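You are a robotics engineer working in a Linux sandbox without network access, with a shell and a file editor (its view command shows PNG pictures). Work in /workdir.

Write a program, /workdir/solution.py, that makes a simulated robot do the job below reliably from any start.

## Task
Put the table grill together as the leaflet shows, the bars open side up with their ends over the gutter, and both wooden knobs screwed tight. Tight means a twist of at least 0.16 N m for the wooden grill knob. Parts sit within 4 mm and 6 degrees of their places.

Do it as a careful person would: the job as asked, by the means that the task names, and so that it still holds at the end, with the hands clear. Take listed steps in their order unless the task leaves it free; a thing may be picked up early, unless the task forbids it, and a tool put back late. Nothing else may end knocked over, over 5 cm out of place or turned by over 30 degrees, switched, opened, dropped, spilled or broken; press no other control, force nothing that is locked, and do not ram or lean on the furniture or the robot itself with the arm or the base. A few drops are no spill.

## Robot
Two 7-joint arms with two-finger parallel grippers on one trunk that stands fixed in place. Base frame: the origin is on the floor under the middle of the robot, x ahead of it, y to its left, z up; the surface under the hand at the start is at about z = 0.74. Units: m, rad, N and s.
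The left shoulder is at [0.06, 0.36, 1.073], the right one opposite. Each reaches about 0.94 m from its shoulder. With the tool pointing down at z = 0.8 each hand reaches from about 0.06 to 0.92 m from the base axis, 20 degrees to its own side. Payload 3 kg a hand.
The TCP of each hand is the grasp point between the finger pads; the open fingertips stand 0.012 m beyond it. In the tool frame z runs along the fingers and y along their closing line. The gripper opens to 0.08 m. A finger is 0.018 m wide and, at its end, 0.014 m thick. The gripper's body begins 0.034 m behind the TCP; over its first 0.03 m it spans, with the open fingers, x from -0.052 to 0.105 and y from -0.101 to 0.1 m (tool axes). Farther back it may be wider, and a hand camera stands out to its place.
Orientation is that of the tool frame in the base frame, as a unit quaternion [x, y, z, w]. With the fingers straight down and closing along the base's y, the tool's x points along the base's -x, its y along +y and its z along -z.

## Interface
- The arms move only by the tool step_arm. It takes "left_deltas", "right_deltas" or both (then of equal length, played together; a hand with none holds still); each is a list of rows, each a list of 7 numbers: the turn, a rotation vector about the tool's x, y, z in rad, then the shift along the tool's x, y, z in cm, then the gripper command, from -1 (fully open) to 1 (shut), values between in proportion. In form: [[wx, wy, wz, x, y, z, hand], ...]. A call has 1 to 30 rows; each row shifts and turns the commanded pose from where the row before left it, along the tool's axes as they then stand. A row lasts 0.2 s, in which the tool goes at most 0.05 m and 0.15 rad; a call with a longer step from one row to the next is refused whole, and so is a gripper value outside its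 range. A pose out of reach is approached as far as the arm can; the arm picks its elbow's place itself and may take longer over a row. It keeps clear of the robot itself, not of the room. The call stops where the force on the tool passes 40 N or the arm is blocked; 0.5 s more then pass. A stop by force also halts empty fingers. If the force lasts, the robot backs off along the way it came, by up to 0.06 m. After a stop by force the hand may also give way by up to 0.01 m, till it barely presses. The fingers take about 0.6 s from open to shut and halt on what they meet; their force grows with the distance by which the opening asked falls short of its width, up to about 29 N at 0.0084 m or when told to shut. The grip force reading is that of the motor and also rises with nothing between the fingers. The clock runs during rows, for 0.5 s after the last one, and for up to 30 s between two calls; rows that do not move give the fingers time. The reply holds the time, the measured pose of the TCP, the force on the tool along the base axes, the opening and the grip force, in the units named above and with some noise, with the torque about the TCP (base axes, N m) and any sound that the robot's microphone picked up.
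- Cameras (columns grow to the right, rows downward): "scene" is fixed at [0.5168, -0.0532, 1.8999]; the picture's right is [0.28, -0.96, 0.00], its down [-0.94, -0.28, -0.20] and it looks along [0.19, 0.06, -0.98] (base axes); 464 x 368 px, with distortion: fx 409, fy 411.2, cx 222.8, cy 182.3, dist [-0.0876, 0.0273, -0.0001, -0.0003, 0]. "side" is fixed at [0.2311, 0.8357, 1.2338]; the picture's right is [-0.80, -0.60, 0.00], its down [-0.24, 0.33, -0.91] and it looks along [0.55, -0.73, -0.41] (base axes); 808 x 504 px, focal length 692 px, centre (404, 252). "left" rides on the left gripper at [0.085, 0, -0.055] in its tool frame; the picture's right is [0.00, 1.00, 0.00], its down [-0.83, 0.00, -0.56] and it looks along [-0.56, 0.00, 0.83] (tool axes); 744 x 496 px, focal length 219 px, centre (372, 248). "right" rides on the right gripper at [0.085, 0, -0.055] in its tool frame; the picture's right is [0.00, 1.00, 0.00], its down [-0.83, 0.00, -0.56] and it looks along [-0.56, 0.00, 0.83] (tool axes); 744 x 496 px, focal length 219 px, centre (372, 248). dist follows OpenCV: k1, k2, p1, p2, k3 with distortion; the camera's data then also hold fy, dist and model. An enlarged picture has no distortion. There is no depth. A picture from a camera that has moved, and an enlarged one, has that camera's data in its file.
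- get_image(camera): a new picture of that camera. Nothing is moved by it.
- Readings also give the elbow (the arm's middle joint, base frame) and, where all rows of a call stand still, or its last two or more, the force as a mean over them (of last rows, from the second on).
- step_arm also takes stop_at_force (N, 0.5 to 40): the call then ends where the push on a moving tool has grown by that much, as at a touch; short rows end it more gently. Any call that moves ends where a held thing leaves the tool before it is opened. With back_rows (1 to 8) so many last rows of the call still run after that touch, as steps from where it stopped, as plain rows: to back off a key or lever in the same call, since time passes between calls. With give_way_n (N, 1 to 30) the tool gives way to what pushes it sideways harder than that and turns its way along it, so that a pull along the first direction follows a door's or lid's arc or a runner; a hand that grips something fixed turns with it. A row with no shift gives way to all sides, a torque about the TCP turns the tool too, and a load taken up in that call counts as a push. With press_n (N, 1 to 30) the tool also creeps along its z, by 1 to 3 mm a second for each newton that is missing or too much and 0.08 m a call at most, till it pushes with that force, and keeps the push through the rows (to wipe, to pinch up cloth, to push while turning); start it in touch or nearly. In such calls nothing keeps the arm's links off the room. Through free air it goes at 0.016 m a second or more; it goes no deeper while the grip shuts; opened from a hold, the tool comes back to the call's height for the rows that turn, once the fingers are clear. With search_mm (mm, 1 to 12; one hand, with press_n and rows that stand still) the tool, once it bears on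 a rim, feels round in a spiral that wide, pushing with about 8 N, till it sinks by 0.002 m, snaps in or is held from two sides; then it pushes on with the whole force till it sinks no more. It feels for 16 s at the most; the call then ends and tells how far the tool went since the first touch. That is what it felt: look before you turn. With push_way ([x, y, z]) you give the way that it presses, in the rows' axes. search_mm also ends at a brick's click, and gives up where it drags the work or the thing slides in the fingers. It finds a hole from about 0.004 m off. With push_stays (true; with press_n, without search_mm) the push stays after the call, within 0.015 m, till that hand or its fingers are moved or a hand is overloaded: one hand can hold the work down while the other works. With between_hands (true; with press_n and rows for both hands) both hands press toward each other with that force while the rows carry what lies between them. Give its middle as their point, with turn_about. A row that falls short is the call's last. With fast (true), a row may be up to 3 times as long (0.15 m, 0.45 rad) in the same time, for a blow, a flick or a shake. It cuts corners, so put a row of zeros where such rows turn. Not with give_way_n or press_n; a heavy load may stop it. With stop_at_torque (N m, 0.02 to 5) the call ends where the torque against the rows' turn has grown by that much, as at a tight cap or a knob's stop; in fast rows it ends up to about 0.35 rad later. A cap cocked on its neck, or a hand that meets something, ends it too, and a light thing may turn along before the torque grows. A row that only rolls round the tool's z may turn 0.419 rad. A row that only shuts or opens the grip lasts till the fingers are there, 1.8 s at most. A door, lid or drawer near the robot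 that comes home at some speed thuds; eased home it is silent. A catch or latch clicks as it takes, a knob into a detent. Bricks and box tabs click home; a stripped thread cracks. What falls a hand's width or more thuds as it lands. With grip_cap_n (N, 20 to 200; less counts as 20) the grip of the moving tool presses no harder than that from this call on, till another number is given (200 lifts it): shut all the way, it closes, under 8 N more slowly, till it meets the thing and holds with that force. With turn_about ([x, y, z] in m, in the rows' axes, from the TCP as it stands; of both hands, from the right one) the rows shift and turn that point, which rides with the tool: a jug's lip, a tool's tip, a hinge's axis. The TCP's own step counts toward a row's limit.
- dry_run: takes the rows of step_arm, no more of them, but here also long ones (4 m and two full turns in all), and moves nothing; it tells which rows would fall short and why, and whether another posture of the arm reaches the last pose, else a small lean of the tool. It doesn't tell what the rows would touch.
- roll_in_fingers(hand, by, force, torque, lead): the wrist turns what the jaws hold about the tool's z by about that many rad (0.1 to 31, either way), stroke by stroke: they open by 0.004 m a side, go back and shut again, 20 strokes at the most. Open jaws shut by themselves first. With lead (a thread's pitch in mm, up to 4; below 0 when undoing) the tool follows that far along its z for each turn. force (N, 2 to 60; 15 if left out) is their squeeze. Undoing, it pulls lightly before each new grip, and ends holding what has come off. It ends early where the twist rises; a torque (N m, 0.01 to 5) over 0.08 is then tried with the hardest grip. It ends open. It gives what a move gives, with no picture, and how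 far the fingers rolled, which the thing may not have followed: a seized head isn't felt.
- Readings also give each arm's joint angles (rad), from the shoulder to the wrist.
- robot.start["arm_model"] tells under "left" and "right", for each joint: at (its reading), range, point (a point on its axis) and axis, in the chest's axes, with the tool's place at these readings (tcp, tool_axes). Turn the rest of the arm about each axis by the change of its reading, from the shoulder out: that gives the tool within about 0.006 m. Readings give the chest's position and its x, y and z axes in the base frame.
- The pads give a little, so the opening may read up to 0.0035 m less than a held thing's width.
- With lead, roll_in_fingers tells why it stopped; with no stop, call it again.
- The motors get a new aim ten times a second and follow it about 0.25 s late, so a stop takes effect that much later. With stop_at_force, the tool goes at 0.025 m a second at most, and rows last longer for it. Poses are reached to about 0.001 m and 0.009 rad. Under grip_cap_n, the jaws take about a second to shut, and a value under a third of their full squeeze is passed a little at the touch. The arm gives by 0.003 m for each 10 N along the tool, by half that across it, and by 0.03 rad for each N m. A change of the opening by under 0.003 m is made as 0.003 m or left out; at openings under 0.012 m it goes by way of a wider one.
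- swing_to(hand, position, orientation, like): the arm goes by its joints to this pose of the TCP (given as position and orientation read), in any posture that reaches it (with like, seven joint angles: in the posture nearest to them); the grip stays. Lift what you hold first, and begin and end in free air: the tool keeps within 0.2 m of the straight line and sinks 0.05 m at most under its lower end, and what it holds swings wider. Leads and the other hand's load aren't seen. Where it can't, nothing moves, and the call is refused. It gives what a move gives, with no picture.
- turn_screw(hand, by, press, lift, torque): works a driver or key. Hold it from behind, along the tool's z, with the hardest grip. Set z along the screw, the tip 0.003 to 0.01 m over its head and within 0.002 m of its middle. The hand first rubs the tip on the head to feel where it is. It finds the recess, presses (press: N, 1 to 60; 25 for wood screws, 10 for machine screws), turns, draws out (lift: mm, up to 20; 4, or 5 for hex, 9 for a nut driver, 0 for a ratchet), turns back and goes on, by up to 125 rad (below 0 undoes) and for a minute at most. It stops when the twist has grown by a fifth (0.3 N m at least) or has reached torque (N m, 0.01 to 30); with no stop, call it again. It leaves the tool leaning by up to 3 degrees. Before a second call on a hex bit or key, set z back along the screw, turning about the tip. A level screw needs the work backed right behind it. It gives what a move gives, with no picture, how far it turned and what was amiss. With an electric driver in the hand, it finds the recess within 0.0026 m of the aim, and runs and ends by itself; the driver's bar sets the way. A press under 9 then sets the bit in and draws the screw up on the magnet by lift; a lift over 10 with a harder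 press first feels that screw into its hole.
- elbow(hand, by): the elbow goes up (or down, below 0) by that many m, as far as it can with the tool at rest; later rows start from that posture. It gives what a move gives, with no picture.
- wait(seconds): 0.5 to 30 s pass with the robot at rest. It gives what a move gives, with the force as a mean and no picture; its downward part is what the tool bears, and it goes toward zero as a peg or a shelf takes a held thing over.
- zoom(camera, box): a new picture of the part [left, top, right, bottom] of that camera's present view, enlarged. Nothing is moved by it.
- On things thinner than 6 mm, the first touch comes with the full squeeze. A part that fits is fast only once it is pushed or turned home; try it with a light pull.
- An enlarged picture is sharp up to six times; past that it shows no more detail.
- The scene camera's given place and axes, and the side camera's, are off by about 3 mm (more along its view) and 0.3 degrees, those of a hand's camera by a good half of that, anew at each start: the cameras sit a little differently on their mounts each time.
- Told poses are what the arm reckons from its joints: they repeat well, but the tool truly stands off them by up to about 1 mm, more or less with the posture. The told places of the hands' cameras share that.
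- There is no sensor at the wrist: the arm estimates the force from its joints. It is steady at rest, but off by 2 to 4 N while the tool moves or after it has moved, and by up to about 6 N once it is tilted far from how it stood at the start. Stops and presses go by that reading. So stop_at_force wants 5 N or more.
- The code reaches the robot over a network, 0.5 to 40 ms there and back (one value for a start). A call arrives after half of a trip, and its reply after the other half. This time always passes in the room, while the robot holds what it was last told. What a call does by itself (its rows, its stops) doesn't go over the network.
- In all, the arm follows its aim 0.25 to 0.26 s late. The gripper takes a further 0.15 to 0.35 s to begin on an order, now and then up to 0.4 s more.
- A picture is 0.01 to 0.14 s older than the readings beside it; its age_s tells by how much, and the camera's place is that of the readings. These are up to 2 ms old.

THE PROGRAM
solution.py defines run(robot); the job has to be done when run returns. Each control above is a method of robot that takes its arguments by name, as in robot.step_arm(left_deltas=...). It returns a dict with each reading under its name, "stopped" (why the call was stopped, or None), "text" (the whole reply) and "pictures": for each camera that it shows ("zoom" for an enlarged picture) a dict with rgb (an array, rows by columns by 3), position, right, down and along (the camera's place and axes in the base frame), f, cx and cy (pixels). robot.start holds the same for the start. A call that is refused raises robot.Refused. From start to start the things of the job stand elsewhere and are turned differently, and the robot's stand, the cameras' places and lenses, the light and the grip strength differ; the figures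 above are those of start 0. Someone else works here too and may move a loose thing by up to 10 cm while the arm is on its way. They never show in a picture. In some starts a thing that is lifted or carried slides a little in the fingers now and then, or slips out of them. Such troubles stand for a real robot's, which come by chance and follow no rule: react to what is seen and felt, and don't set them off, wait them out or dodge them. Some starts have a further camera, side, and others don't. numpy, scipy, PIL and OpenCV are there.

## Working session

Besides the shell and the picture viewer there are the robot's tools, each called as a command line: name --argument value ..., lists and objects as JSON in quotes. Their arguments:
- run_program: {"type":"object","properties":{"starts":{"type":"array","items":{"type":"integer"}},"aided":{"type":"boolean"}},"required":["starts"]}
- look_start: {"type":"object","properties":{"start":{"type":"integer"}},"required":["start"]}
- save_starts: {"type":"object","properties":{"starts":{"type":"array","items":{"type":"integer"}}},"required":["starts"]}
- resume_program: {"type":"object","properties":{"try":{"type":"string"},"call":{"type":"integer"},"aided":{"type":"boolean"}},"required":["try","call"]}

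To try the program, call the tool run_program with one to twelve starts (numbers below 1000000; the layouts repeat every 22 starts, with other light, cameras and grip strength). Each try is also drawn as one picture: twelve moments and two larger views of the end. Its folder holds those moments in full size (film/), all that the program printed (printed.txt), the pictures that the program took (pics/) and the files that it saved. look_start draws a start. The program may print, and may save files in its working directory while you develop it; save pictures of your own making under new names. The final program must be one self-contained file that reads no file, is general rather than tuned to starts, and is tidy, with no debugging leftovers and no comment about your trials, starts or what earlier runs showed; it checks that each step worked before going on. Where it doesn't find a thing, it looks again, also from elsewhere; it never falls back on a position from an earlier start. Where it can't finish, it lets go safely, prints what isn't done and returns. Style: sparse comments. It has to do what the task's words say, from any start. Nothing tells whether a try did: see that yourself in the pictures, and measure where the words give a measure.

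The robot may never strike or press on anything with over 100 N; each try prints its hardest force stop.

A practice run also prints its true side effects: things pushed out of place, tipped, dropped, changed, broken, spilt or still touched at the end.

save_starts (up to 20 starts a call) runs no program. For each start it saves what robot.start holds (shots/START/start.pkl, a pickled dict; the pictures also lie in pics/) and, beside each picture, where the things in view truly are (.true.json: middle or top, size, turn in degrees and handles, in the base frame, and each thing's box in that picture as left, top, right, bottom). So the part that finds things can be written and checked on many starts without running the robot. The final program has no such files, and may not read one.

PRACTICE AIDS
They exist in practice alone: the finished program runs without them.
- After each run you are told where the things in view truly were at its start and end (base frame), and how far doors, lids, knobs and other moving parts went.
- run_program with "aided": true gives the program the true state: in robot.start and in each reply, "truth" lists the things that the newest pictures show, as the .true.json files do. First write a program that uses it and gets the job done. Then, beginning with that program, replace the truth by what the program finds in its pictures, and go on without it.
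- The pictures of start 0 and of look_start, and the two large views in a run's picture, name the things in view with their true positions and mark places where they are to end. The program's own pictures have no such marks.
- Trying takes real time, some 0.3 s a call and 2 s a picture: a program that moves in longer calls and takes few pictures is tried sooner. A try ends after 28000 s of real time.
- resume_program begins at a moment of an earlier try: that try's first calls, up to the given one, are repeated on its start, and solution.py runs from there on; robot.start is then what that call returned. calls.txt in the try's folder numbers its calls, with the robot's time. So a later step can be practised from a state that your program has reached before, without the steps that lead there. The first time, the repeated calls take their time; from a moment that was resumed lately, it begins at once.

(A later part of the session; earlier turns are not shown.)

```bash
cd /workdir; cat src/50_plan.py
```

```text
# ---------------------------------------------------------------- grasps and plans

class Grasp:
    """The tool's pose in a part's frame, what the jaws span there, and how much it is to be avoided.

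    gaps are the ways to come down on the part: the room left beside it for the one finger and the other.
    Shutting may turn the part, into the grasp that this one becomes or, where that is open, by an unknown roll.
    """

    def __init__(self, T, width, cost, gaps):
        self.T, self.width, self.cost, self.gaps = T, width, cost, gaps
        self.wide = width + 2 * max(map(min, gaps))
        self.release = max(12, width + 4)
        self.becomes, self.rolls, self.leeway = self, False, 0


AWKWARD = 25
SNUG = [(1.5, 1.5), (2.5, 2.5), (4, 4), (7, 7)]
LOPSIDED = SNUG + [pair[::way] for pair in ((1.5, 2.5), (1.5, 4.5), (2.5, 32.5)) for way in (1, -1)]


def grasps(kind, width, tip, cost=0, pitches=(0, 6, 12, 20, 28), side=LEVEL, gaps=SNUG):
    """Grasps from above with the fingertips at that point, once the part is turned by side."""
    found = []
    for flip, pitch, sign in itertools.product((0, 180), pitches, (-1, 1)):
        T = inv(side) @ tool_down(np.add(tip, (0, 0, pitch / 12)), flip, sign * pitch) @ shift(z=-12)
        if not any(np.allclose(twin @ T, grasp.T) for twin in kind.twins for grasp in found):
            found.append(Grasp(T, width, cost + pitch / 12, gaps))
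    return found


def pinches(kind, width, y, z, openings):
    """Grasps on an upright sheet of a long part: at its middle or, at need, off it."""
    gaps = [((opening - width) / 2,) * 2 for opening in openings]
    return grasps(kind, width, (0, y, z), gaps=gaps) + [
        grasp for x in (-42, 42) for grasp in grasps(kind, width, (x, y, z), 4, (0, 15), gaps=gaps)]


def righting(kind, width, y, z):
    """Pinches on the sheet of a part that leans over, which set it upright as they shut."""
    found = []
    for side in (turn('x', 25), turn('x', 45)):
        sheet = apply(side, box([0], (y - width / 2, y + width / 2), (z, kind.solid.high[2])))[:, 1]
        tip = np.array([0, sheet.mean(), bottom(kind.solid, side) + z - kind.solid.low[2]])
        for grasp in grasps(kind, np.ptp(sheet), tip, 2, (0, 12, 24), side, [(3, 3)]):
            grasp.becomes = Grasp(shift(*(0, y, z) - tip) @ side @ grasp.T, width, 0, [(3, 3)])
            grasp.becomes.leeway = 1.5
            found.append(grasp)
    return found


def across(kind, rolls, offsets):
    """Grasps over the whole width of a part that has rolled over, for passing it to the other hand."""
    found = []
    for side, x in itertools.product((turn('x', roll) for roll in rolls), offsets):
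        corners = apply(side, kind.solid.corners)
        low, high = corners.min(0), corners.max(0)
        tip = x, (low[1] + high[1]) / 2, max(low[2] + .5, high[2] - 18)
        found += grasps(kind, high[1] - low[1], tip, 4 + abs(x) / 40, (0, 20), side)
    for grasp in found:
        grasp.rolls, grasp.leeway = True, 5
    return found


def squaring(roll, depth):
    """Grasps on the top of a brick that has rolled so far; as they shut, the jaws turn it onto a face."""
    side, square = turn('x', roll), turn('x', 90 * (roll > 40))
    points, found = apply(side, BRICK.solid.points), []
    top = points[:, 2].max()
    span = points[points[:, 2] > top - depth - 1, 1]
    _, half_width, half_height = apply(square, BRICK.solid.corners).max(0)
    for x in (0, -38, 38):
        tip = x, (span.min() + span.max()) / 2, top - depth
        for grasp in grasps(BRICK, np.ptp(span), tip, 4 + (abs(x) + 60 - 3 * depth) / 40, (0, 20), side):
            held = inv(square) @ shift(0, -tip[1], top - half_height) @ side @ grasp.T
            grasp.becomes = Grasp(held, 2 * half_width, 0, SNUG)
            grasp.becomes.rolls, grasp.becomes.leeway = True, 6
            found.append(grasp)
    return found


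AXIAL = grasps(KNOB, 32, (0, 0, 2), 0, (0,), turn('y', -90))[0]
GRASPS = {
    BODY: [grasp for sign in (-1, 1) for side, tips in ((LEVEL, box(range(-105, 106, 35), [86.5], [53])),
                                                        (turn('z', 90), box((-42, 42), [141.5], [66])))
           for tip in tips for grasp in grasps(BODY, 3, tip * (1, sign, 1), 0, (0, 12, 24), side, [(8.5, 8.5)])]
    + [grasp for u in (-162, 162) for grasp in grasps(BODY, 40, (u, 0, 51), 2, (0, 12))],
    BRICK: [grasp for z, cost in ((-2.5, 0), (2, .5), (4.5, 2))
            for grasp in grasps(BRICK, 45, (0, 0, z), cost, gaps=LOPSIDED)]
    + grasps(BRICK, 45, (36, 0, -2.5), 15, (0, 14, 28), gaps=LOPSIDED),
    BEARER: pinches(BEARER, 4, 0, 2.5, (12, 18)),
    GUTTER: pinches(GUTTER, 2.4, 13.5, -2, (8, 12)),
    BAR: pinches(BAR, 2, 10.9, 1.6, (8,)),
    # A lying knob taken aslant from its head's side can be stood on its stud by the same hand.
    KNOB: ([Grasp(tool_down((12, 0, 2), 0, -pitch), 32, cost, SNUG) for pitch, cost in ((45, 0), (40, .3), (35, .6))]
           + grasps(KNOB, 24, (-17, 0, -12), 0, (0, 15)) + grasps(KNOB, 32, (11, 0, -12), 0, (0, 15))
           + grasps(KNOB, 52, (0, 0, -10), 2, (0,), turn('z', 90)) + [AXIAL]
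           + grasps(KNOB, 24, (0, 0, 8), 1, (0, 30), turn('y', 90))),
}
RESCUES = {
    BRICK: squaring(25, 26) + squaring(50, 23) + squaring(60, 20) + squaring(85, 18) + squaring(85, 12),
    BEARER: righting(BEARER, 4, 0, 2.5) + across(BEARER, (70, 90, 110), (0, -42, 42)),
    GUTTER: righting(GUTTER, 2.4, 13.5, -2) + across(GUTTER, (70, 90, 110, 180), (0, -25, 25)),
    BAR: righting(BAR, 2, 10.9, 1.6) + across(BAR, range(60, 181, 20), (0, -35, 35)),
}


class Slot:
    """A part's place in the body's frame."""

    def __init__(self, kind, T):
        self.kind, self.T = kind, T
        # Where a wall is too near for the fingers, a brick is set on one edge and let go leaning.
        leans = (0, 5, -5, 8, -8, 11, -11) if kind is BRICK else (0,)
        edges = [shift(0, -22.5 * np.sign(lean), -12.5) for lean in leans]
        self.releases = [T @ edge @ turn('x', lean) @ inv(edge) for lean, edge in zip(leans, edges)]

        walls = box((.35 * T[0, 3], .83 * T[0, 3]) if kind is KNOB else (-145, 145), (-90, 90), (20, 82))
        self.surroundings = np.r_[apply(T, kind.solid.corners), apply(raised(T, 40), kind.solid.corners), walls]
        self.slack = 11 if kind is KNOB else 4.5
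        self.hops = [(0, 0)] + [(size * u, size * v) for size in (1, 1.8) for u, v in ((1, 0), (-1, 0), (0, 1), (0, -1))]

    def nearest(self, thing, body):
        """Of the part's like poses in this place, the one nearest to the thing's."""
        return min((self.T @ twin for twin in self.kind.twins), key=lambda T: gap(body.T @ T, thing.T)[1])

    def miss(self, thing, body):
        """How far, and by what angle, the thing is off this place."""
        between = inv(body.T @ self.nearest(thing, body)) @ thing.T
        if self.kind is KNOB:
            return norm(between[:3, 3]), np.degrees(np.arccos(min(1, between[0, 0])))
        step = step_between(LEVEL, between)
        # A bar's roll shows poorly, and its notches leave it none.
        return norm(step[:3]), np.degrees(norm(step[3:] * (.5 if self.kind is BAR else 1, 1, 1)))

    def offside(self, thing, body):
        """How far the ends of a part that is still held are from where they can drop into place."""
        ends = box((thing.solid.low[0], thing.solid.high[0]), [0], [0])
        off = apply(thing.T, ends) - apply(body.T @ self.nearest(thing, body), ends)
        return max(norm(off[:, :2], axis=1).max() - 1.5 - 2 * (self.kind is BRICK), off[:, 2].max() - self.slack,
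                   np.ptp(off[:, 2]) - 3 if self.kind is not KNOB else 0)

    def holds(self, thing, body):
        """Whether the part sits here; a knob need only be on its stud."""
        far, angle = self.miss(thing, body)
        return far < 12 and angle < 12 if self.kind is KNOB else far < 3.3 and angle < 4.8


STEPS = [
    [Slot(BRICK, shift(u, 0, 32.5) @ turn('z', 90)) for u in (-94.5, 94.5)],
    [Slot(BRICK, shift(u, 0, 32.5) @ turn('z', 90)) for u in (-31.5, 31.5)],
    [Slot(BEARER, shift(0, v, z)) for v, z in ((72, 77), (-72, 71))],
    [Slot(GUTTER, shift(0, -103.5, 57))],
    [Slot(BAR, shift(u, -6.4, 87.4) @ turn('z', 90) @ turn('y', -2.4)) for u in range(-105, 106, 42)],
    [Slot(KNOB, shift(u, 0, EAR_TOP + 26) @ turn('y', -90)) for u in (-STUD_U, STUD_U)],
]


def hand_room(T, opening, things, floor):
    """The clearance of the hand, and of the space that its jaws shut on, from the things, the floor and the table's back."""
    solid = hand_solid(opening)
    corners = apply(T, solid.corners)
    heights = corners[:, 2] - np.where(solid.corners[:, 2] > -10, floor - 1.5, TABLE + 18)
    back = TABLE_BACK + 10 + .4 * (corners[:, 2] - TABLE) - corners[:, 0]
    room = clearance(solid, T, things, min(6, heights.min(), back.min()))
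    return clearance(jaw_space(opening), T, things, room) if room > -.3 and opening > 20 else room


def tightness(room):
    return np.inf if room < -.3 else 3 / max(room, .7) - .5 + 4 * max(0, .7 - room)


def first(items):
    return items[0]


def pose_cost(arm, T):
    return arm.strain(T) + 6 * abs(T[2, 1]) if T[2, 2] < -.54 else np.inf


def take_cost(arm, thing, grasp, things, room, slack=0):
    """The cost of taking a thing so, and the tool's pose and opening to do it with."""
    best, base = (np.inf, None, None), pose_cost(arm, thing.T @ grasp.T) + grasp.cost
    if base < np.inf:
        others = [other for other in things if other is not thing]
        floor = bottom(thing.solid, thing.T)
        for a, b in grasp.gaps[::-1]:
            T, opening = thing.T @ grasp.T @ shift(y=(a - b) / 2), grasp.width + a + b
            cost = base + abs(a - b) / 40 + room.overhang(T) / (8 if thing.kind is BRICK else 80)
            cost += AWKWARD * room.obstructs(T, opening)
            if cost + tightness(min(a, b) + .5) < best[0]:
                cost += tightness(min(hand_room(T, opening, others, floor) + slack, min(a, b) + .5))
                best = min(best, (cost, T, opening), key=first)
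    return best


def give_cost(arm, slot, body, grasp, things, near=None):
    """The cost of leaving a part in that slot, and the tool's pose for it; one that is like near is preferred."""
    best = np.inf, None
    tools = [body.T @ release @ twin @ grasp.T for release in slot.releases for twin in slot.kind.twins]
    costs = [pose_cost(arm, T) + (0 if near is None else gap(near, T)[1] / 8) for T in tools]
    for cost, T in sorted(zip(costs, tools), key=first):
        for drop in (0, 1.5, 3):
            if cost + drop / 2 < best[0]:
                room = hand_room(raised(T, drop), grasp.release - 2, things, TABLE)
                best = min(best, (cost + drop / 2 + tightness(room), raised(T, drop)), key=first)
    return best


def meeting(tools, ceiling, body):
    """The cost and pose of a part in free air in which each arm reaches its tool pose in the part's frame."""
    left, right = (tools[arm][:3, 2] for arm in sorted(tools, key=lambda arm: -arm.side))
    level = pose(axes=Rotation.align_vectors([0, 1, 0], right - left)[0].as_matrix())
    options = []
    for yaw, lean, roll in itertools.product((0, -25, 25), (0, -25, 25), range(0, 360, 30)):
        R = turn('z', yaw) @ turn('x', lean) @ turn('y', roll) @ level
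        if max((R @ T)[2, 2] for T in tools.values()) < .2:
            low = min(bottom(hand_solid(50), R @ T) for T in tools.values())
            for place in ((660, 250), (660, -250), (640, 180), (640, -180), (660, 0)):
                M = shift(*place, ceiling + 20 - low) @ R
                cost = sum(max(arm.strain(M @ T), arm.strain(M @ T @ shift(z=-70))) for arm, T in tools.items())
                over = (abs(apply(inv(body.T), M[:3, 3])[:2]) < (200, 140)).all()
                options.append((cost + (M[2, 3] - TABLE) / 80 + over, M))
    return min(options + [(np.inf, None)], key=first)


class Route:
    """How a part gets into a slot: straight, or passed from hand to hand where its grasp won't do."""

    def __init__(self, job, slot):
        self.job, self.slot, self.kind, self.known = job, slot, slot.kind, {}

    def onward(self, arm, held, passes):
        """The cost from that hold on, and the other hand's (twin, grasp) if the part has to be passed."""
        if (arm, held, passes) not in self.known:
            if passes == 0:
                step = give_cost(arm, self.slot, self.job.body, held, self.job.things)[0], None
            else:
                step = self.onward(arm, held, 0)
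                step = step if step[0] < np.inf else self.passing(arm, held, passes)
            self.known[arm, held, passes] = step
        return self.known[arm, held, passes]

    def passing(self, arm, held, passes):
        other, options = self.job.rig.other(arm), []
        for grasp in GRASPS[self.kind]:
            cost = self.onward(other, grasp, passes - 1)[0] + grasp.cost + 5
            for twin in self.kind.twins[::6 if self.kind is KNOB else 1]:
                T = twin @ grasp.T
                if cost < np.inf and T[:3, 2] @ held.T[:3, 2] < .4:
                    room = clearance(hand_solid(grasp.wide), T, [Hand(held.wide, held.T)], 12)
                    options.append((cost + tightness(room / 2 - 2) - .5 * T[:3, 2] @ held.T[:3, 2], twin, grasp))
        for cost, twin, grasp in sorted(options, key=first)[:4]:
            if cost < np.inf:
                cost += meeting({arm: held.T, other: twin @ grasp.T}, self.job.ceiling, self.job.body)[0]
            if cost < np.inf:
                return cost, (twin, grasp)
        return np.inf, None

    def takes(self, things):
        """Each way to take one of the things: (cost, arm, thing, twin, grasp)."""
        job = self.job
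        for thing, arm in itertools.product(things, job.rig.arms):
            way, lying = norm(thing.place - job.body.place) / 300, thing.T
            others = [other for other in job.things if other is not thing]
            usable = list(itertools.product(self.kind.twins, GRASPS[self.kind]))
            if thing.lean > 14:
                usable += [(twin, grasp) for twin, grasp in itertools.product(self.kind.twins, RESCUES[self.kind])
                           if abs((lying @ twin @ grasp.T)[2, 1]) < .27]
            for twin, grasp in usable:
                cost = take_cost(arm, Thing(self.kind, lying @ twin), grasp, others, job.room)[0]
                if cost < np.inf:
                    yield cost + way + job.misgiving(thing, lying @ twin @ grasp.T), arm, thing, twin, grasp

    def best_take(self, things):
        takes, best = sorted(self.takes(things), key=first), (np.inf, None)
        for passes in range(3):
            for cost, arm, thing, twin, grasp in takes:
                if cost + 5 * passes < best[0]:
                    cost += self.onward(arm, grasp.becomes, passes)[0]
                    best = min(best, (cost, (arm, thing, twin, grasp)), key=first)
            if best[0] < AWKWARD:
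                break
        return best

    def best_shove(self, things, limit):
        """A short slide that makes one of the things cheaper to take than limit: (arm, tool pose, shift)."""
        job, best, things = self.job, (limit, None), things * (self.kind is not BEARER)
        for length, thing, angle in itertools.product((15, 35, 65, 100, 135), things, range(0, 360, 45)):
            if length > 65 and best[0] < np.inf:
                break
            lying, others = thing.T, [other for other in job.things if other is not thing]
            move = length * turn('z', heading(lying[:3, 0]) + angle)[:3, 0]
            way = [shift(*share * move) @ lying for share in (0, .25, .5, .75, 1)]
            rooms = [clearance(thing.solid, T, others, 3) for T in way]
            if bottom(thing.solid, lying) < TABLE + 4:
                rooms = [min(room, job.room.around(apply(T, thing.solid.spots)).min()) for room, T in zip(rooms, way)]
            if min(rooms) > rooms[0] - 1 and way[-1][0, 3] > min(lying[0, 3], job.room.front + 55):
                thing.T = way[-1]
                cost, thing.T = self.best_take([thing])[0] + 1 + length / 12, lying
                if cost < best[0]:
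                    strain, arm, T = fingertip_on(job.rig.arms, thing, move, others, job.room)
                    best = min(best, (cost + strain / 10, (arm, T, move)), key=first)
        DEV.log('shove', limit, best[0], best[1] and (best[1][0].name, best[1][1][:3].T.ravel(), best[1][2]))  # DEV
        return best[1]

    def best_retreat(self, knob):
        """A take of a knob and a shift that brings it well back from its board's edge: (arm, twin, grasp, shift)."""
        job, lying = self.job, knob.T
        others = [other for other in job.things if other is not knob]

        def risk(move):
            midway, end = (clearance(knob.solid, shift(*share * move) @ lying, others, 30) for share in (.5, 1))
            margins = np.array([job.room.brink(knob, move) - 18, end - 16, 2 * midway - 6])
            return np.exp(-margins / 7).sum() + norm(move) / 80

        takes = sorted(self.takes([knob]), key=first)
        for move in sorted(grid((-70, -70), (70, 70), 10, 0), key=risk)[:8]:
            for cost, arm, _, twin, grasp in takes:
                there = take_cost(arm, Thing(KNOB, shift(*move) @ lying @ twin), grasp, others, job.room)[0]
                if there < cost + 1 and move.any():
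                    return arm, twin, grasp, move


def fingertip_on(arms, thing, move, others, room):
    """The cost, arm and tool pose for pressing on a thing, at its middle if that is in reach, to slide it by move."""
    points = apply(thing.T, np.r_[thing.solid.points, thing.solid.spots])
    top = points[norm(points[:, :2] - thing.place[:2], axis=1) < 15, 2].max()
    points, options = points[points[:, 2] > top - 1], []
    for arm, share in itertools.product(arms, (0, .5, .8)):
        near = points[np.argmin(norm(points - arm.shoulder, axis=1))]
        spot = (*thing.place[:2] + share * (near - thing.place)[:2], top)
        for yaw, pitch in itertools.product(range(0, 360, 30), (0, -15, 15, -30, 30, -40, 40, -50, 50)):
            T = tool_down(spot, yaw, pitch) @ shift(-9 * np.sign(pitch), 0, -12)
            ends = T, shift(*move) @ T
            cost = 30 * share + abs(pitch) / 12 + max(pose_cost(arm, end) + room.overhang(end) / 8 for end in ends)
            if cost < np.inf:
                cost += tightness(min(hand_room(end, 2, others, TABLE) for end in ends))
            options.append((cost, arm, T))
    return min(options, key=first)


def resting_place(arm, things, room, shunned):
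    """The tool's pose for setting its load down: where it was taken, or else on the nearest free spot."""
    load, spots = arm.load, grid((580, -560), (860, 560), 20, TABLE)
    spots = spots[room.around(spots) > 20]
    spots = spots[np.argsort(norm(spots - load.place, axis=1))]
    places = (shift(*spot) @ turn('z', yaw) @ rest @ twin for rest, spot, yaw, twin in itertools.product(
        load.kind.rests, spots, range(0, 360, 30), load.kind.twins[::2]))
    for P in itertools.chain([load.origin], places):
        T, back = P @ inv(arm.in_hand), P is load.origin
        if pose_cost(arm, T) > 6 or any(norm(T[:3, 3] - place) < 80 for place in shunned):
            continue
        free = back or room.around(apply(P, load.solid.spots[:100])).min() > 8 and room.admits(T)
        if (free and clearance(load.solid, P, things, 25) > 24 * (not back)
                and hand_room(T, arm.grasp.release, things, bottom(load.solid, P)) > -.3):
            return T
    raise Trouble(f'there is nowhere to put the {load.kind.name} down')


def footing(places, yaw, room, parts):
    """For the body at each of those places: how far its feet are from any edge, and it from any part."""
    axes = turn('z', yaw)[:3, :3]
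    feet = room.around(places[:, None] + box((-128, 128), (-73, 73), [0]) @ axes.T).min(1) - 11
    points = np.vstack([apply(part.T, part.solid.points[::12]) for part in parts] + [np.zeros(3)])
    local = abs((points[None] - places[:, None]) @ axes)[..., :2]
    sizes = np.where(points[:, 2:] > TABLE + 42, (192, 123), (143, 88))
    return np.minimum(feet, (local - sizes).max(2).min(1))


def station(arms, body, room, parts):
    """The pose of the body in which the hands reach all its places and it hinders the taking of no part."""
    left, right = arms
    points = np.vstack([apply(part.T, part.solid.points[::12]) for part in parts] + [np.zeros(3)])
    holds = {part: [T for twin in part.kind.twins for grasp in GRASPS[part.kind]
                    for T in [part.T @ twin @ grasp.T] if T[2, 2] < -.96][::2] for part in parts}

    def spare(arm, T, point, yaw=0, pitch=0):
        return arm.posture(tool_down(apply(T, np.array(point)), yaw, pitch))[0]

    def awkwardness(T):
        reach = [spare(left, T, (u, 0, 100), 0, 6) for u in (-110, 110)]
        reach += [max(spare(arm, T, (u, 0, 110)) for arm in arms) for u in (-STUD_U, STUD_U)]
        if any(part.kind in (BRICK, BEARER, GUTTER) for part in parts):
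            reach += [spare(right, T, (0, v, 90), 90, pitch) for v, pitch in ((72, 0), (-72, 0), (-118, 12))]
            reach += [spare(right, T, (u, 0, 45), 0, 6) for u in (-110, 110)]
        stand = footing(T[None, :3, 3], heading(T[:3, 0]), room, parts)[0]
        ears = (abs(apply(inv(T), points)[:, :2]) - (192, 20)).max(1).min()
        way, angle = gap(body.T, T)
        return (np.exp((16 - min(reach)) / 8) + np.exp((16 - stand) / 8) + np.exp((12 - ears) / 8)
                + way / 400 + angle / 150 + 1.5 * (T is not body.T))

    def hindrance(part, T):
        rooms = []
        for hold in holds[part]:
            rooms.append(clearance(hand_solid(30), hold, [Thing(BODY, T)], 10))
            if rooms[-1] == 10:
                break
        return min(4, np.exp((6 - max(rooms + [0])) / 3))

    poses = [shift(x, y, body.place[2]) @ turn('z', yaw)
             for x in range(610, 711, 10) for y in range(-160, 121, 10) for yaw in (-90, 90)
             if abs(wrap(yaw - heading(body.T[:3, 0]))) < 110]
    best = np.inf, body.T
    for cost, T in sorted(((awkwardness(T), T) for T in poses + [body.T]), key=first):
        if cost < best[0]:
            cost += sum(hindrance(part, T) - hindrance(part, shift(z=-1000)) for part in parts)
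            best = min(best, (cost, T), key=first)
    return best[1]


def body_way(body, goal, room, parts):
    """Poses that slide the body to the goal, in each as near to it as there is room for."""
    yaw, angle = heading(body.T[:3, 0]), wrap(heading(goal[:3, 0]) - heading(body.T[:3, 0]))
    way, places = [body.T], grid((600, -200), (820, 200), 6, body.place[2])
    for turned in np.arange(0, angle, np.copysign(15, angle))[:-1]:
        stand = np.minimum(*(footing(places, yaw + turned + a, room, parts) for a in (0, np.copysign(10, angle))))
        cost = np.exp((16 - stand) / 6) + norm(places - goal[:3, 3], axis=1) / 40
        way.append(shift(*places[np.argmin(cost + norm(places - way[-1][:3, 3], axis=1) / 100)]) @ turn('z', yaw + turned))
    return way + [goal]


def sampled(way, length, angle):
    """Poses along the way, at most that far apart, with its corners rounded and its ends eased."""
    steps = []
    for A, B in zip(way, way[1:]):
        count = int(np.divide(gap(A, B), (length, angle)).max()) + 1
        steps += [step_between(A, B) / count] * count
    window = np.hanning(int(12 / angle) + 3)[1:-1]
    steps = np.transpose([np.convolve(column, window / window.sum()) for column in np.transpose(steps)])
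    return list(itertools.accumulate(steps, nudged, initial=way[0]))[1:]


def wall_grips(arms, way, things, misgiving):
    """A grasp on the body's walls for each hand, with which both can follow the way."""
    poses, options = way[:1] + sampled(way, 80, 30), []
    for arm in arms:
        options.append([])
        for grasp in GRASPS[BODY]:
            strains = [arm.strain(T @ grasp.T) for T in poses]
            rolls = [arm.posture(T @ grasp.T)[2] for T in poses]
            if max(strains) < np.inf and abs(np.diff(rolls)).max() < 90:
                cost = max(strains) + grasp.cost + tightness(hand_room(way[0] @ grasp.T, grasp.wide, things, TABLE))
                options[-1].append((cost + misgiving(way[0] @ grasp.T), grasp))
    pairs = []
    for (a, left), (b, right) in itertools.product(*options):
        apart = norm(left.T[:3, 3] - right.T[:3, 3])
        abreast = min((T @ left.T)[1, 3] - (T @ right.T)[1, 3] for T in poses)
        offset = norm(left.T[:2, 3] + right.T[:2, 3]) / 2
        if apart > 150 and abreast > 60 and a + b < np.inf:
            pairs.append((a + b + offset / 60 + 150 / abreast, left, right))
    for _, left, right in sorted(pairs, key=first):
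        if clearance(hand_solid(20), left.T, [Hand(20, right.T)], 40) > 35:
            return dict(zip(arms, (left, right)))
    return {}


class Hand:
    def __init__(self, opening, T):
        self.solid, self.T = hand_solid(opening), T
```

```bash
cd /workdir; cat src/00_head.py src/30_robot.py src/05_dev.py
```

```text
"""Assembles the table grill. Lengths are in mm, angles in degrees, poses are 4 x 4 matrices."""
import collections
import copy
import functools
import itertools

import cv2
import numpy as np
from numpy.lib.stride_tricks import sliding_window_view
from scipy.spatial import ConvexHull
from scipy.spatial.transform import Rotation

cv2.setNumThreads(1)
RANDOM = np.random.default_rng(0)
norm = np.linalg.norm
inv = np.linalg.inv
UP = np.array([0., 0., 1.])
TABLE, TABLE_BACK = 740, 945
SWING_HEIGHT = TABLE + 270
TIGHT, PITCH = .16, 1.25


# ---------------------------------------------------------------- poses

def pose(place=(0, 0, 0), axes=np.eye(3)):
    T = np.eye(4)
    T[:3, :3], T[:3, 3] = axes, place
    return T


def shift(x=0, y=0, z=0):
    return pose((x, y, z))


def raised(T, height):
    return shift(z=height) @ T


def turn(axis, degrees):
    i, j = {'x': (1, 2), 'y': (2, 0), 'z': (0, 1)}[axis]
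    c, s = np.cos(np.radians(degrees)), np.sin(np.radians(degrees))
    T = np.eye(4)
    T[i, i], T[i, j], T[j, i], T[j, j] = c, -s, s, c
    return T


def apply(T, points):
    return points @ T[:3, :3].T + T[:3, 3]


def nudged(T, step):
    """T shifted and turned (in rad) about its own origin, along the base axes."""
    return pose(T[:3, 3] + step[:3], Rotation.from_rotvec(step[3:]).as_matrix() @ T[:3, :3])


def step_between(A, B):
    return np.r_[B[:3, 3] - A[:3, 3], Rotation.from_matrix(B[:3, :3] @ A[:3, :3].T).as_rotvec()]


def gap(A, B):
    step = step_between(A, B)
    return norm(step[:3]), np.degrees(norm(step[3:]))


def heading(direction):
    return np.degrees(np.arctan2(direction[1], direction[0]))


def wrap(degrees):
    return (degrees + 180) % 360 - 180


def unit(v):
    return v / np.maximum(norm(v, axis=-1, keepdims=True), 1e-9)


def spread(shifts, turns, axes=np.eye(3)):
    """Square root of a pose covariance, from deviations along and about the given axes."""
    root = np.zeros((6, 6))
    root[:3, :3], root[3:, 3:] = axes * shifts, axes * np.radians(turns)
    return root


def grid(low, high, step, z):
    return box(np.arange(low[0], high[0] + 1, step), np.arange(low[1], high[1] + 1, step), [z])


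# ---------------------------------------------------------------- arms and cameras

class Trouble(Exception):
    """A step went wrong, so that the things have to be looked at anew."""


def tool_down(place, yaw=0, pitch=0):
    """At yaw 0 the hand's camera is toward the robot; pitch swings the fingertips away from it."""
    return shift(*place) @ turn('z', yaw) @ turn('y', 180 - pitch)


def rigid(place, axes):
    return pose(1000 * np.array(place), Rotation.from_matrix(axes).as_matrix())


def eased(count):
    return (1 - np.cos(np.arange(1, count + 1) * np.pi / count)) / 2


class Camera:
    def __init__(self, name, picture):
        self.name, self.lens = name, picture
        self.size = np.array(picture['rgb'].shape[1::-1])
        self.told = self.told_pose(picture)
        self.fix, self.white = np.eye(4), np.zeros(2, np.float32)

    @staticmethod
    def told_pose(picture):
        return rigid(picture['position'], np.c_[picture['right'], picture['down'], picture['along']])

    def pixels(self, T, points):
        lens, local = self.lens, apply(inv(T), points)
        local[:, 2] = np.maximum(local[:, 2], .2 * norm(local, axis=1))
        matrix = np.array([[lens['f'], 0, lens['cx']], [0, lens.get('fy', lens['f']), lens['cy']], [0, 0, 1]])
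        distortion = np.array(lens.get('dist', np.zeros(5)), float)
        return cv2.projectPoints(local, np.zeros(3), np.zeros(3), matrix, distortion)[0][:, 0]


class Arm:
    UPPER, FORE, WRIST_OFFSET, TOOL = 326.6, 392.8, 88, 207

    def __init__(self, name, start):
        model = start['arm_model'][name]
        chest = rigid(start['chest position'], np.transpose(start['chest axes']))
        self.name, self.side = name, 1 if name == 'left' else -1
        self.shoulder = apply(chest, 1000 * np.array(model['point'][1]))
        self.rolls = np.sort(self.side * np.degrees(model['range'][6]))
        self.camera = Camera(name, start['pictures'][name])
        self.opening, self.parked, self.load, self.in_hand, self.grasp = 80, False, None, None, None
        self.read(start)
        self.mount = inv(self.T) @ self.camera.told

    def read(self, reply):
        def reading(key):
            return np.array(reply[f'{self.name}_{key}'])
        self.width, self.squeeze = 1000 * reading('grip_width'), reading('finger_force')
        self.elbow = 1000 * reading('elbow')
        self.force = reading('contact_force')  # DEV
        self.joints = np.degrees(reading('joint angles'))  # DEV
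        self.roll = self.side * np.degrees(reading('joint angles')[6])
        self.stand(pose(1000 * reading('position'), Rotation.from_quat(reading('orientation')).as_matrix()))

    def stand(self, T):
        self.T = T
        if self.load:
            self.load.T = T @ self.in_hand

    @property
    def true_grasp(self):
        return Grasp(inv(self.in_hand), self.grasp.width, 0, self.grasp.gaps)

    def holds(self, grasp):
        width, leeway = grasp.becomes.width, grasp.becomes.leeway
        return self.opening == 0 and max(.6, width - 4 - leeway) < self.width < width + 2.5 + leeway

    def take(self, thing, grasp):
        """The jaws centre and square what they shut on; for the rest it stays as it was seen."""
        slack = step_between(inv(grasp.T), inv(self.T) @ thing.T) * (1, 0, 1, 0, 1, 0)
        self.load, self.in_hand, self.grasp = thing, nudged(inv(grasp.becomes.T), slack), grasp.becomes

    def overhead(self, T):
        """A pose over that one from which the arm can swing freely."""
        out = (T[:3, 3] - self.shoulder) * (1, 1, 0)
        place = self.shoulder + unit(out) * min(norm(out), 720)
        return pose((*place[:2], max(T[2, 3], SWING_HEIGHT)), T[:3, :3])

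    def posture(self, T):
        """With the elbow up: the reach to spare, the forearm's twist and the tool's roll."""
        z = T[:3, 2]
        forearm = unit((T[:3, 3] - self.shoulder) * (1, 1, 0))
        for _ in range(4):
            out = unit(forearm - (forearm @ z) * z)
            arm = T[:3, 3] - self.TOOL * z - self.WRIST_OFFSET * out - self.shoulder
            length, level = norm(arm), unit(arm * (1, 1, 0))
            corner = np.arccos(min(1, (self.FORE ** 2 + length ** 2 - self.UPPER ** 2) / (2 * self.FORE * length)))
            dip = corner + .21 - np.arcsin(arm[2] / length)
            forearm = level * np.cos(dip) - UP * np.sin(dip)
        under = -level * np.sin(dip) - UP * np.cos(dip)
        twist = np.degrees(np.arctan2(z @ np.cross(forearm, under), z @ under))
        roll = np.degrees(np.arctan2(-out @ T[:3, 1], -out @ T[:3, 0]))
        return self.UPPER + self.FORE - length, twist, self.rolls.mean() + wrap(roll - self.rolls.mean())

    def strain(self, T):
        """How awkward that pose is; infinite where the arm cannot take it."""
        spare, twist, roll = self.posture(T)
        room = min(roll - self.rolls[0], self.rolls[1] - roll)
        if spare < 6 or abs(twist) > 125 or room < 8:
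            return np.inf
        return max(0, 25 - spare) / 10 + max(0, abs(twist) - 70) / 30 + max(0, 30 - room) / 15 + abs(roll) / 120

    def line(self, start, goal, speed=45):
        """Poses, one for each row, that turn the way round on which the wrist keeps off its stop."""
        quaternion = Rotation.from_matrix(goal[:3, :3] @ start[:3, :3].T).as_quat()
        swing = heading(goal[:3, 3] - self.shoulder) - heading(start[:3, 3] - self.shoulder)
        roll = self.posture(start)[2]
        natural = swing + self.posture(goal)[2] - (self.roll + wrap(roll - self.roll) if start is self.T else roll)
        yaw = wrap(2 * np.degrees(np.arctan2(quaternion[2], quaternion[3])))
        if abs(yaw) > 30:
            yaw = natural + wrap(yaw - natural)
        step = step_between(start, pose(goal[:3, 3], (turn('z', -yaw) @ goal)[:3, :3]))
        rows = max(norm(step[:3]) / speed, (norm(step[3:]) + np.radians(abs(yaw))) / .145)
        path = []
        for s in eased(int(np.ceil(1.58 * rows)) or 1):
            T = nudged(start, s * step)
            path.append(pose(T[:3, 3], (turn('z', s * yaw) @ T)[:3, :3]))
        return path

    def through(self, goals, speed=45):
        return [T for start, goal in zip([self.T] + goals, goals) for T in self.line(start, goal, speed)]

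    def rows(self, path):
        rows = []
        for A, B in zip([self.T] + path, path):
            step = inv(A) @ B
            turned = Rotation.from_matrix(step[:3, :3]).as_rotvec()
            rows.append(np.r_[turned, step[:3, 3] / 10, 1 - self.opening / 40].tolist())
        return rows

    def solids(self, camera):
        opening = 2 * round(self.width / 2)
        if camera is self.camera:
            return [(hand_solid(opening, False), self.T)]
        along = unit(apply(self.T, np.array([0, 0, -self.TOOL])) - self.elbow)
        across = unit(np.cross(UP, along))
        return [(hand_solid(opening), self.T), (FOREARM, pose(self.elbow, np.c_[across, np.cross(along, across), along]))]


class Rig:
    def __init__(self, robot):
        self.robot = robot
        self.arms = self.left, self.right = Arm('left', robot.start), Arm('right', robot.start)
        self.scene = Camera('scene', robot.start['pictures']['scene'])

    def other(self, arm):
        return self.right if arm is self.left else self.left

    def call(self, control, **arguments):
        try:
            reply = getattr(self.robot, control)(**arguments)
        except self.robot.Refused as refusal:
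            raise Trouble(f'{control} was refused: {refusal}')
        if 'left_position' in reply:
            for arm in self.arms:
                arm.read(reply)
        DEV.called(self, control, arguments, reply)  # DEV
        return reply

    def play(self, paths, **options):
        """Takes the hands along their paths together; tells why they were stopped, if they were."""
        count = max(map(len, paths.values()))
        paths = {arm: path + path[-1:] * (count - len(path)) for arm, path in paths.items()}
        for row in range(0, count, 30):
            rows = {f'{arm.name}_deltas': arm.rows(path[row:row + 30]) for arm, path in paths.items()}
            reply = self.call('step_arm', **rows, **options)
            if reply['stopped']:
                return reply['stopped']

    def shortfall(self, arm, goals):
        """Why the hand cannot go straight through those poses; empty if it can."""
        path = arm.through(goals)
        rows = arm.rows(path[::-(len(path) // 30 + 1)][::-1])
        reply = self.call('dry_run', **{f'{arm.name}_deltas': rows})
        if 'fall short' in reply['text']: DEV.log('   dry', reply['text'][-400:], arm.joints)  # DEV
        return reply['text'].partition('fall short')[2]

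    def swing(self, arm, T):
        """Goes by the joints, which puts the elbow up and unwinds the wrist; tells whether it found a way."""
        _, twist, roll = arm.posture(T)
        like = (-arm.side * heading(T[:3, 3] - arm.shoulder), 10, 0, 110, -arm.side * twist, 60, arm.side * roll)
        try:
            reply = self.call('swing_to', hand=arm.name, position=(T[:3, 3] / 1000).tolist(), like=np.radians(like).tolist(),
                              orientation=Rotation.from_matrix(T[:3, :3]).as_quat().tolist())
        except Trouble:
            DEV.log('   swing refused')  # DEV
            return False
        DEV.log('   swung', arm.name, gap(arm.T, T), arm.joints)  # DEV
        if reply['stopped']:
            raise Trouble(reply['stopped'])
        return True

    def move(self, ways, speed=45, within=6):
        """Takes each hand through its poses in free air, and corrects it till it is that near the last."""
        paths = {arm: arm.through(goals, speed) + goals[-1:] for arm, goals in ways.items()}
        for _ in range(3):
            stopped = self.play(paths)
            if stopped:
                raise Trouble(stopped)
            misses = {arm: np.hypot(*np.multiply(gap(arm.T, goals[-1]), (1, 1.5))) for arm, goals in ways.items()}
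            paths = {arm: arm.through(ways[arm][-1:]) + ways[arm][-1:] for arm in ways if misses[arm] > within}
            if not paths or max(misses.values()) > 30:
                break
        for arm in paths: misses[arm] > 6 and DEV.log('   missed', arm.name, step_between(ways[arm][-1], arm.T) * (1, 1, 1, 57, 57, 57), ways[arm][-1][:3].T.ravel(), arm.posture(ways[arm][-1]), arm.force, arm.joints, arm.elbow, self.call('dry_run', **{arm.name + '_deltas': arm.rows(ways[arm][-1:])})['text'][-300:])  # DEV
        if max(misses.values()) > 6:
            raise Trouble('a hand did not get to its place')

    def feel(self, arm, goal, force=6, speed=1.5):
        """A slow straight move that ends at a touch; tells how far it fell short."""
        step = step_between(arm.T, goal)
        count = int(max(norm(step[:3]) / speed, norm(step[3:]) / .02)) + 1
        self.play({arm: [nudged(arm.T, step * (k + 1) / count) for k in range(count)]}, stop_at_force=force)
        return (goal[:3, 3] - arm.T[:3, 3]) @ unit(step[:3])

    def grip(self, openings):
        for arm, opening in openings.items():
            arm.opening = opening
        self.play({arm: [arm.T] for arm in openings})

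    def zoom(self, camera, low, high):
        size = np.clip((high - low) / camera.size, 1 / 6, .999).max() * camera.size
        low = np.clip((low + high - size) / 2, 0, camera.size - size)
        picture = self.call('zoom', camera=camera.name, box=[*map(int, low), *map(int, low + size)])['pictures']['zoom']
        told = camera.told_pose(picture)
        for arm in self.arms:
            if arm.camera is camera:
                arm.stand(told @ inv(arm.mount))
        doubt = spread(.7, .08) if camera is self.scene else spread(.4, .1)
        return View(picture['rgb'], told @ camera.fix, picture['f'], np.array([picture['cx'], picture['cy']]) - .5,
                    doubt, camera, [solid for arm in self.arms for solid in arm.solids(camera)])

    def look(self, arm, points, border=10):
        """An enlarged view of those points from that hand, or from the scene camera if there is none."""
        camera = arm.camera if arm else self.scene
        pixels = camera.pixels((arm.T @ arm.mount if arm else camera.told) @ camera.fix, points)
        pixels = np.clip(pixels, 0, camera.size)
        return self.zoom(camera, pixels.min(0) - border, pixels.max(0) + border)

    def mosaic(self, low, high, focal=1150):
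        """The scene camera's view of that part of the table, put together from enlargements."""
        camera = self.scene
        pixels = camera.pixels(camera.told, grid(low, high, 20, TABLE + 20))
        pixels = pixels[((pixels > 0) & (pixels < camera.size)).all(1)]
        size = np.floor(camera.size * min(1, camera.lens['f'] / focal))
        counts = np.ceil((np.ptp(pixels, axis=0) - 6) / (size - 6)).astype(int)
        corners = pixels.min(0) + np.array(list(np.ndindex(*counts))) * (size - 6)
        return stitch([self.zoom(camera, corner, corner + size) for corner in corners
                       if ((pixels > corner + 3) & (pixels < corner + size - 3)).all(1).sum() > 8])

    def calibrate(self, arm):
        """Finds how the camera truly sits on the hand, from its view of the open fingers."""
        pads = Thing(FingerPads(), arm.T)
        view = self.look(arm, apply(arm.T, pads.solid.points), 18)
        view.T, view.hands, pads.T = arm.mount, [], np.eye(4)
        grope(pads, [view], spread(2, 0))
        view.T, view.doubt, pads.T = inv(pads.T) @ view.T, spread(2, .17), np.eye(4)
        fit({pads: spread(0, 0)}, [view])
        if pads.match > .4:
            arm.camera.fix = inv(arm.mount) @ view.T
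        DEV.log('pads', arm.name, pads.match, arm.camera.fix[:3, 3])  # DEV


import time, pickle
np.set_printoptions(precision=1, suppress=True, linewidth=200)
class Dev:
    torques = []; truth = None; count = 0; guesses = []; t0 = time.process_time(); w0 = time.time(); quiet = False; now = 0; calls = 0
    def log(self, *a):
        if not self.quiet:
            print('[%d %.0fs]' % (self.calls, self.now), *map(self.fmt, a), file=open('log.txt', 'a'))
    def fmt(self, x):
        if isinstance(x, (float, np.floating)) or isinstance(x, np.ndarray) and x.ndim == 0: return '%.2f' % x
        if isinstance(x, (list, tuple)): return '(' + ' '.join(map(self.fmt, x)) + ')'
        return str(x)
    def called(self, rig, control, arguments, reply):
        self.calls += 1
        self.now = reply.get('time_s', self.now)
        if reply.get('truth'):
            self.truth = reply['truth']
        extra = [l for l in reply['text'].split('\n') if l.strip() and not l.startswith(('left', 'right', 'chest', 'time', 'truth', 'stops so far'))]
        if control not in ('zoom', 'dry_run') and (extra or reply.get('stopped')):
            self.log('   !', control, (reply.get('stopped') or '').split(';')[0], '|', ' / '.join(e for e in extra if not e.startswith('stopped'))[:400])
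    stress = 0; dropped = set()
    def drop(self, job, arm):
        key = len(job.undone)
        if key not in self.dropped and np.random.rand() < self.stress:
            self.dropped.add(key)
            job.rig.move({arm: [raised(arm.T, np.random.uniform(0, 15))]}, 15)
            job.rig.grip({arm: max(arm.width + 4, 12)}); job.rig.grip({arm: 0})
            raise Trouble('DROP ' + arm.load.kind.name)
    late = 0
    def drop_late(self, job, arm, goal):
        key = len(job.undone)
        if key not in self.dropped and arm.load.kind is not KNOB and np.random.rand() < self.late:
            self.dropped.add(key)
            s = np.random.uniform(.2, 1)
            path = arm.line(job.aloft(arm, arm.T), job.aloft(arm, goal))
            job.travel(arm, path[int(s * (len(path) - 1))])
            job.rig.grip({arm: max(arm.width + 4, 12)}); job.rig.grip({arm: 0})
            raise Trouble('DROP %s at %s' % (arm.load.kind.name, arm.load.place))
    def guess(self, g):
        self.guesses.append(g)
    def true_things(self):
        KN = {'body': BODY, 'brick': BRICK, 'bearer': BEARER, 'gutter': GUTTER, 'bar': BAR, 'knob': KNOB}
        out = []
        for t in self.truth or []:
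            k = KN.get(t['name'].split()[-1])
            if not k: continue
            c = np.array(t['centre']) * 1000; y = t['yaw']
            if k is BODY: T = shift(c[0], c[1], 740) @ turn('z', y) @ shift(y=17.5)
            elif k is KNOB: T = shift(*c) @ (turn('z', y + 180) @ turn('y', 90 - t['tilt']) if t['tilt'] > 45 else turn('y', -90))
            else: T = shift(*c) @ turn('z', y + (90 if k in (BAR, BRICK) else 0))
            out.append(Thing(k, T))
        return out
    def err(self, t):
        c = [u for u in self.true_things() if u.kind is t.kind]
        if not c: return ''
        u = min(c, key=lambda u: norm(u.place - t.place)); d = t.T[:3, 0] @ u.T[:3, 0]
        return 'err%s %.0f' % (t.place - u.place, np.degrees(np.arccos(np.clip(d if t.kind in (BODY, KNOB) else abs(d), -1, 1))))
    def off(self, t):
        c = [norm(u.place - t.place) for u in self.true_things() if u.kind is t.kind]
        return bool(c) and min(c) > 4
    def say(self, t):
        return '%s %s yaw %.1f pitch %.1f roll %.1f m %.2f %s' % (t.kind.name, t.place, heading(t.T[:3, 0]), np.degrees(np.arcsin(t.T[2, 0])), np.degrees(np.arctan2(t.T[2, 1], t.T[2, 2])), t.match, self.err(t))
    def draw(self, view, things, others=()):
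        im = (255 * (view.rgb[..., ::-1] / 255.) ** .65).astype(np.uint8).copy()
        for k, t in enumerate(things):
            idx = view.visible(t, list(others) + list(things), most=1200)
            for a, b in view.project(apply(t.T, t.solid.points[idx])):
                cv2.circle(im, (int(a * 16), int(b * 16)), 12, [(0, 255, 0), (255, 255, 0), (0, 255, 255), (255, 0, 255)][k % 4], -1, cv2.LINE_AA, 4)
        return im
    def show(self, tag, views, things, others=()):
        if self.quiet: return
        t = time.process_time()
        ims = [self.draw(v, things, others) for v in views]
        ims = [cv2.resize(i, None, fx=496 / i.shape[0], fy=496 / i.shape[0]) for i in ims]
        name = '%03d_%s' % (self.calls, tag)
        cv2.imwrite('d' + name + '.jpg', np.hstack(ims), [1, 85])
        pickle.dump(dict(views=[dict(png=cv2.imencode('.png', v.rgb)[1], T=v.T, focal=v.focal, centre=v.centre, doubt=v.doubt, cam=v.camera.name, white=v.camera.white,
                                     hands=[(('arm',) if s is FOREARM else s.key, T) for s, T in v.hands]) for v in views],
                         things=[(t.kind.name, t.T) for t in things], others=[(t.kind.name, t.T) for t in others if t not in things], truth=self.truth), open('d' + name + '.pkl', 'wb'))
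DEV = Dev()
```

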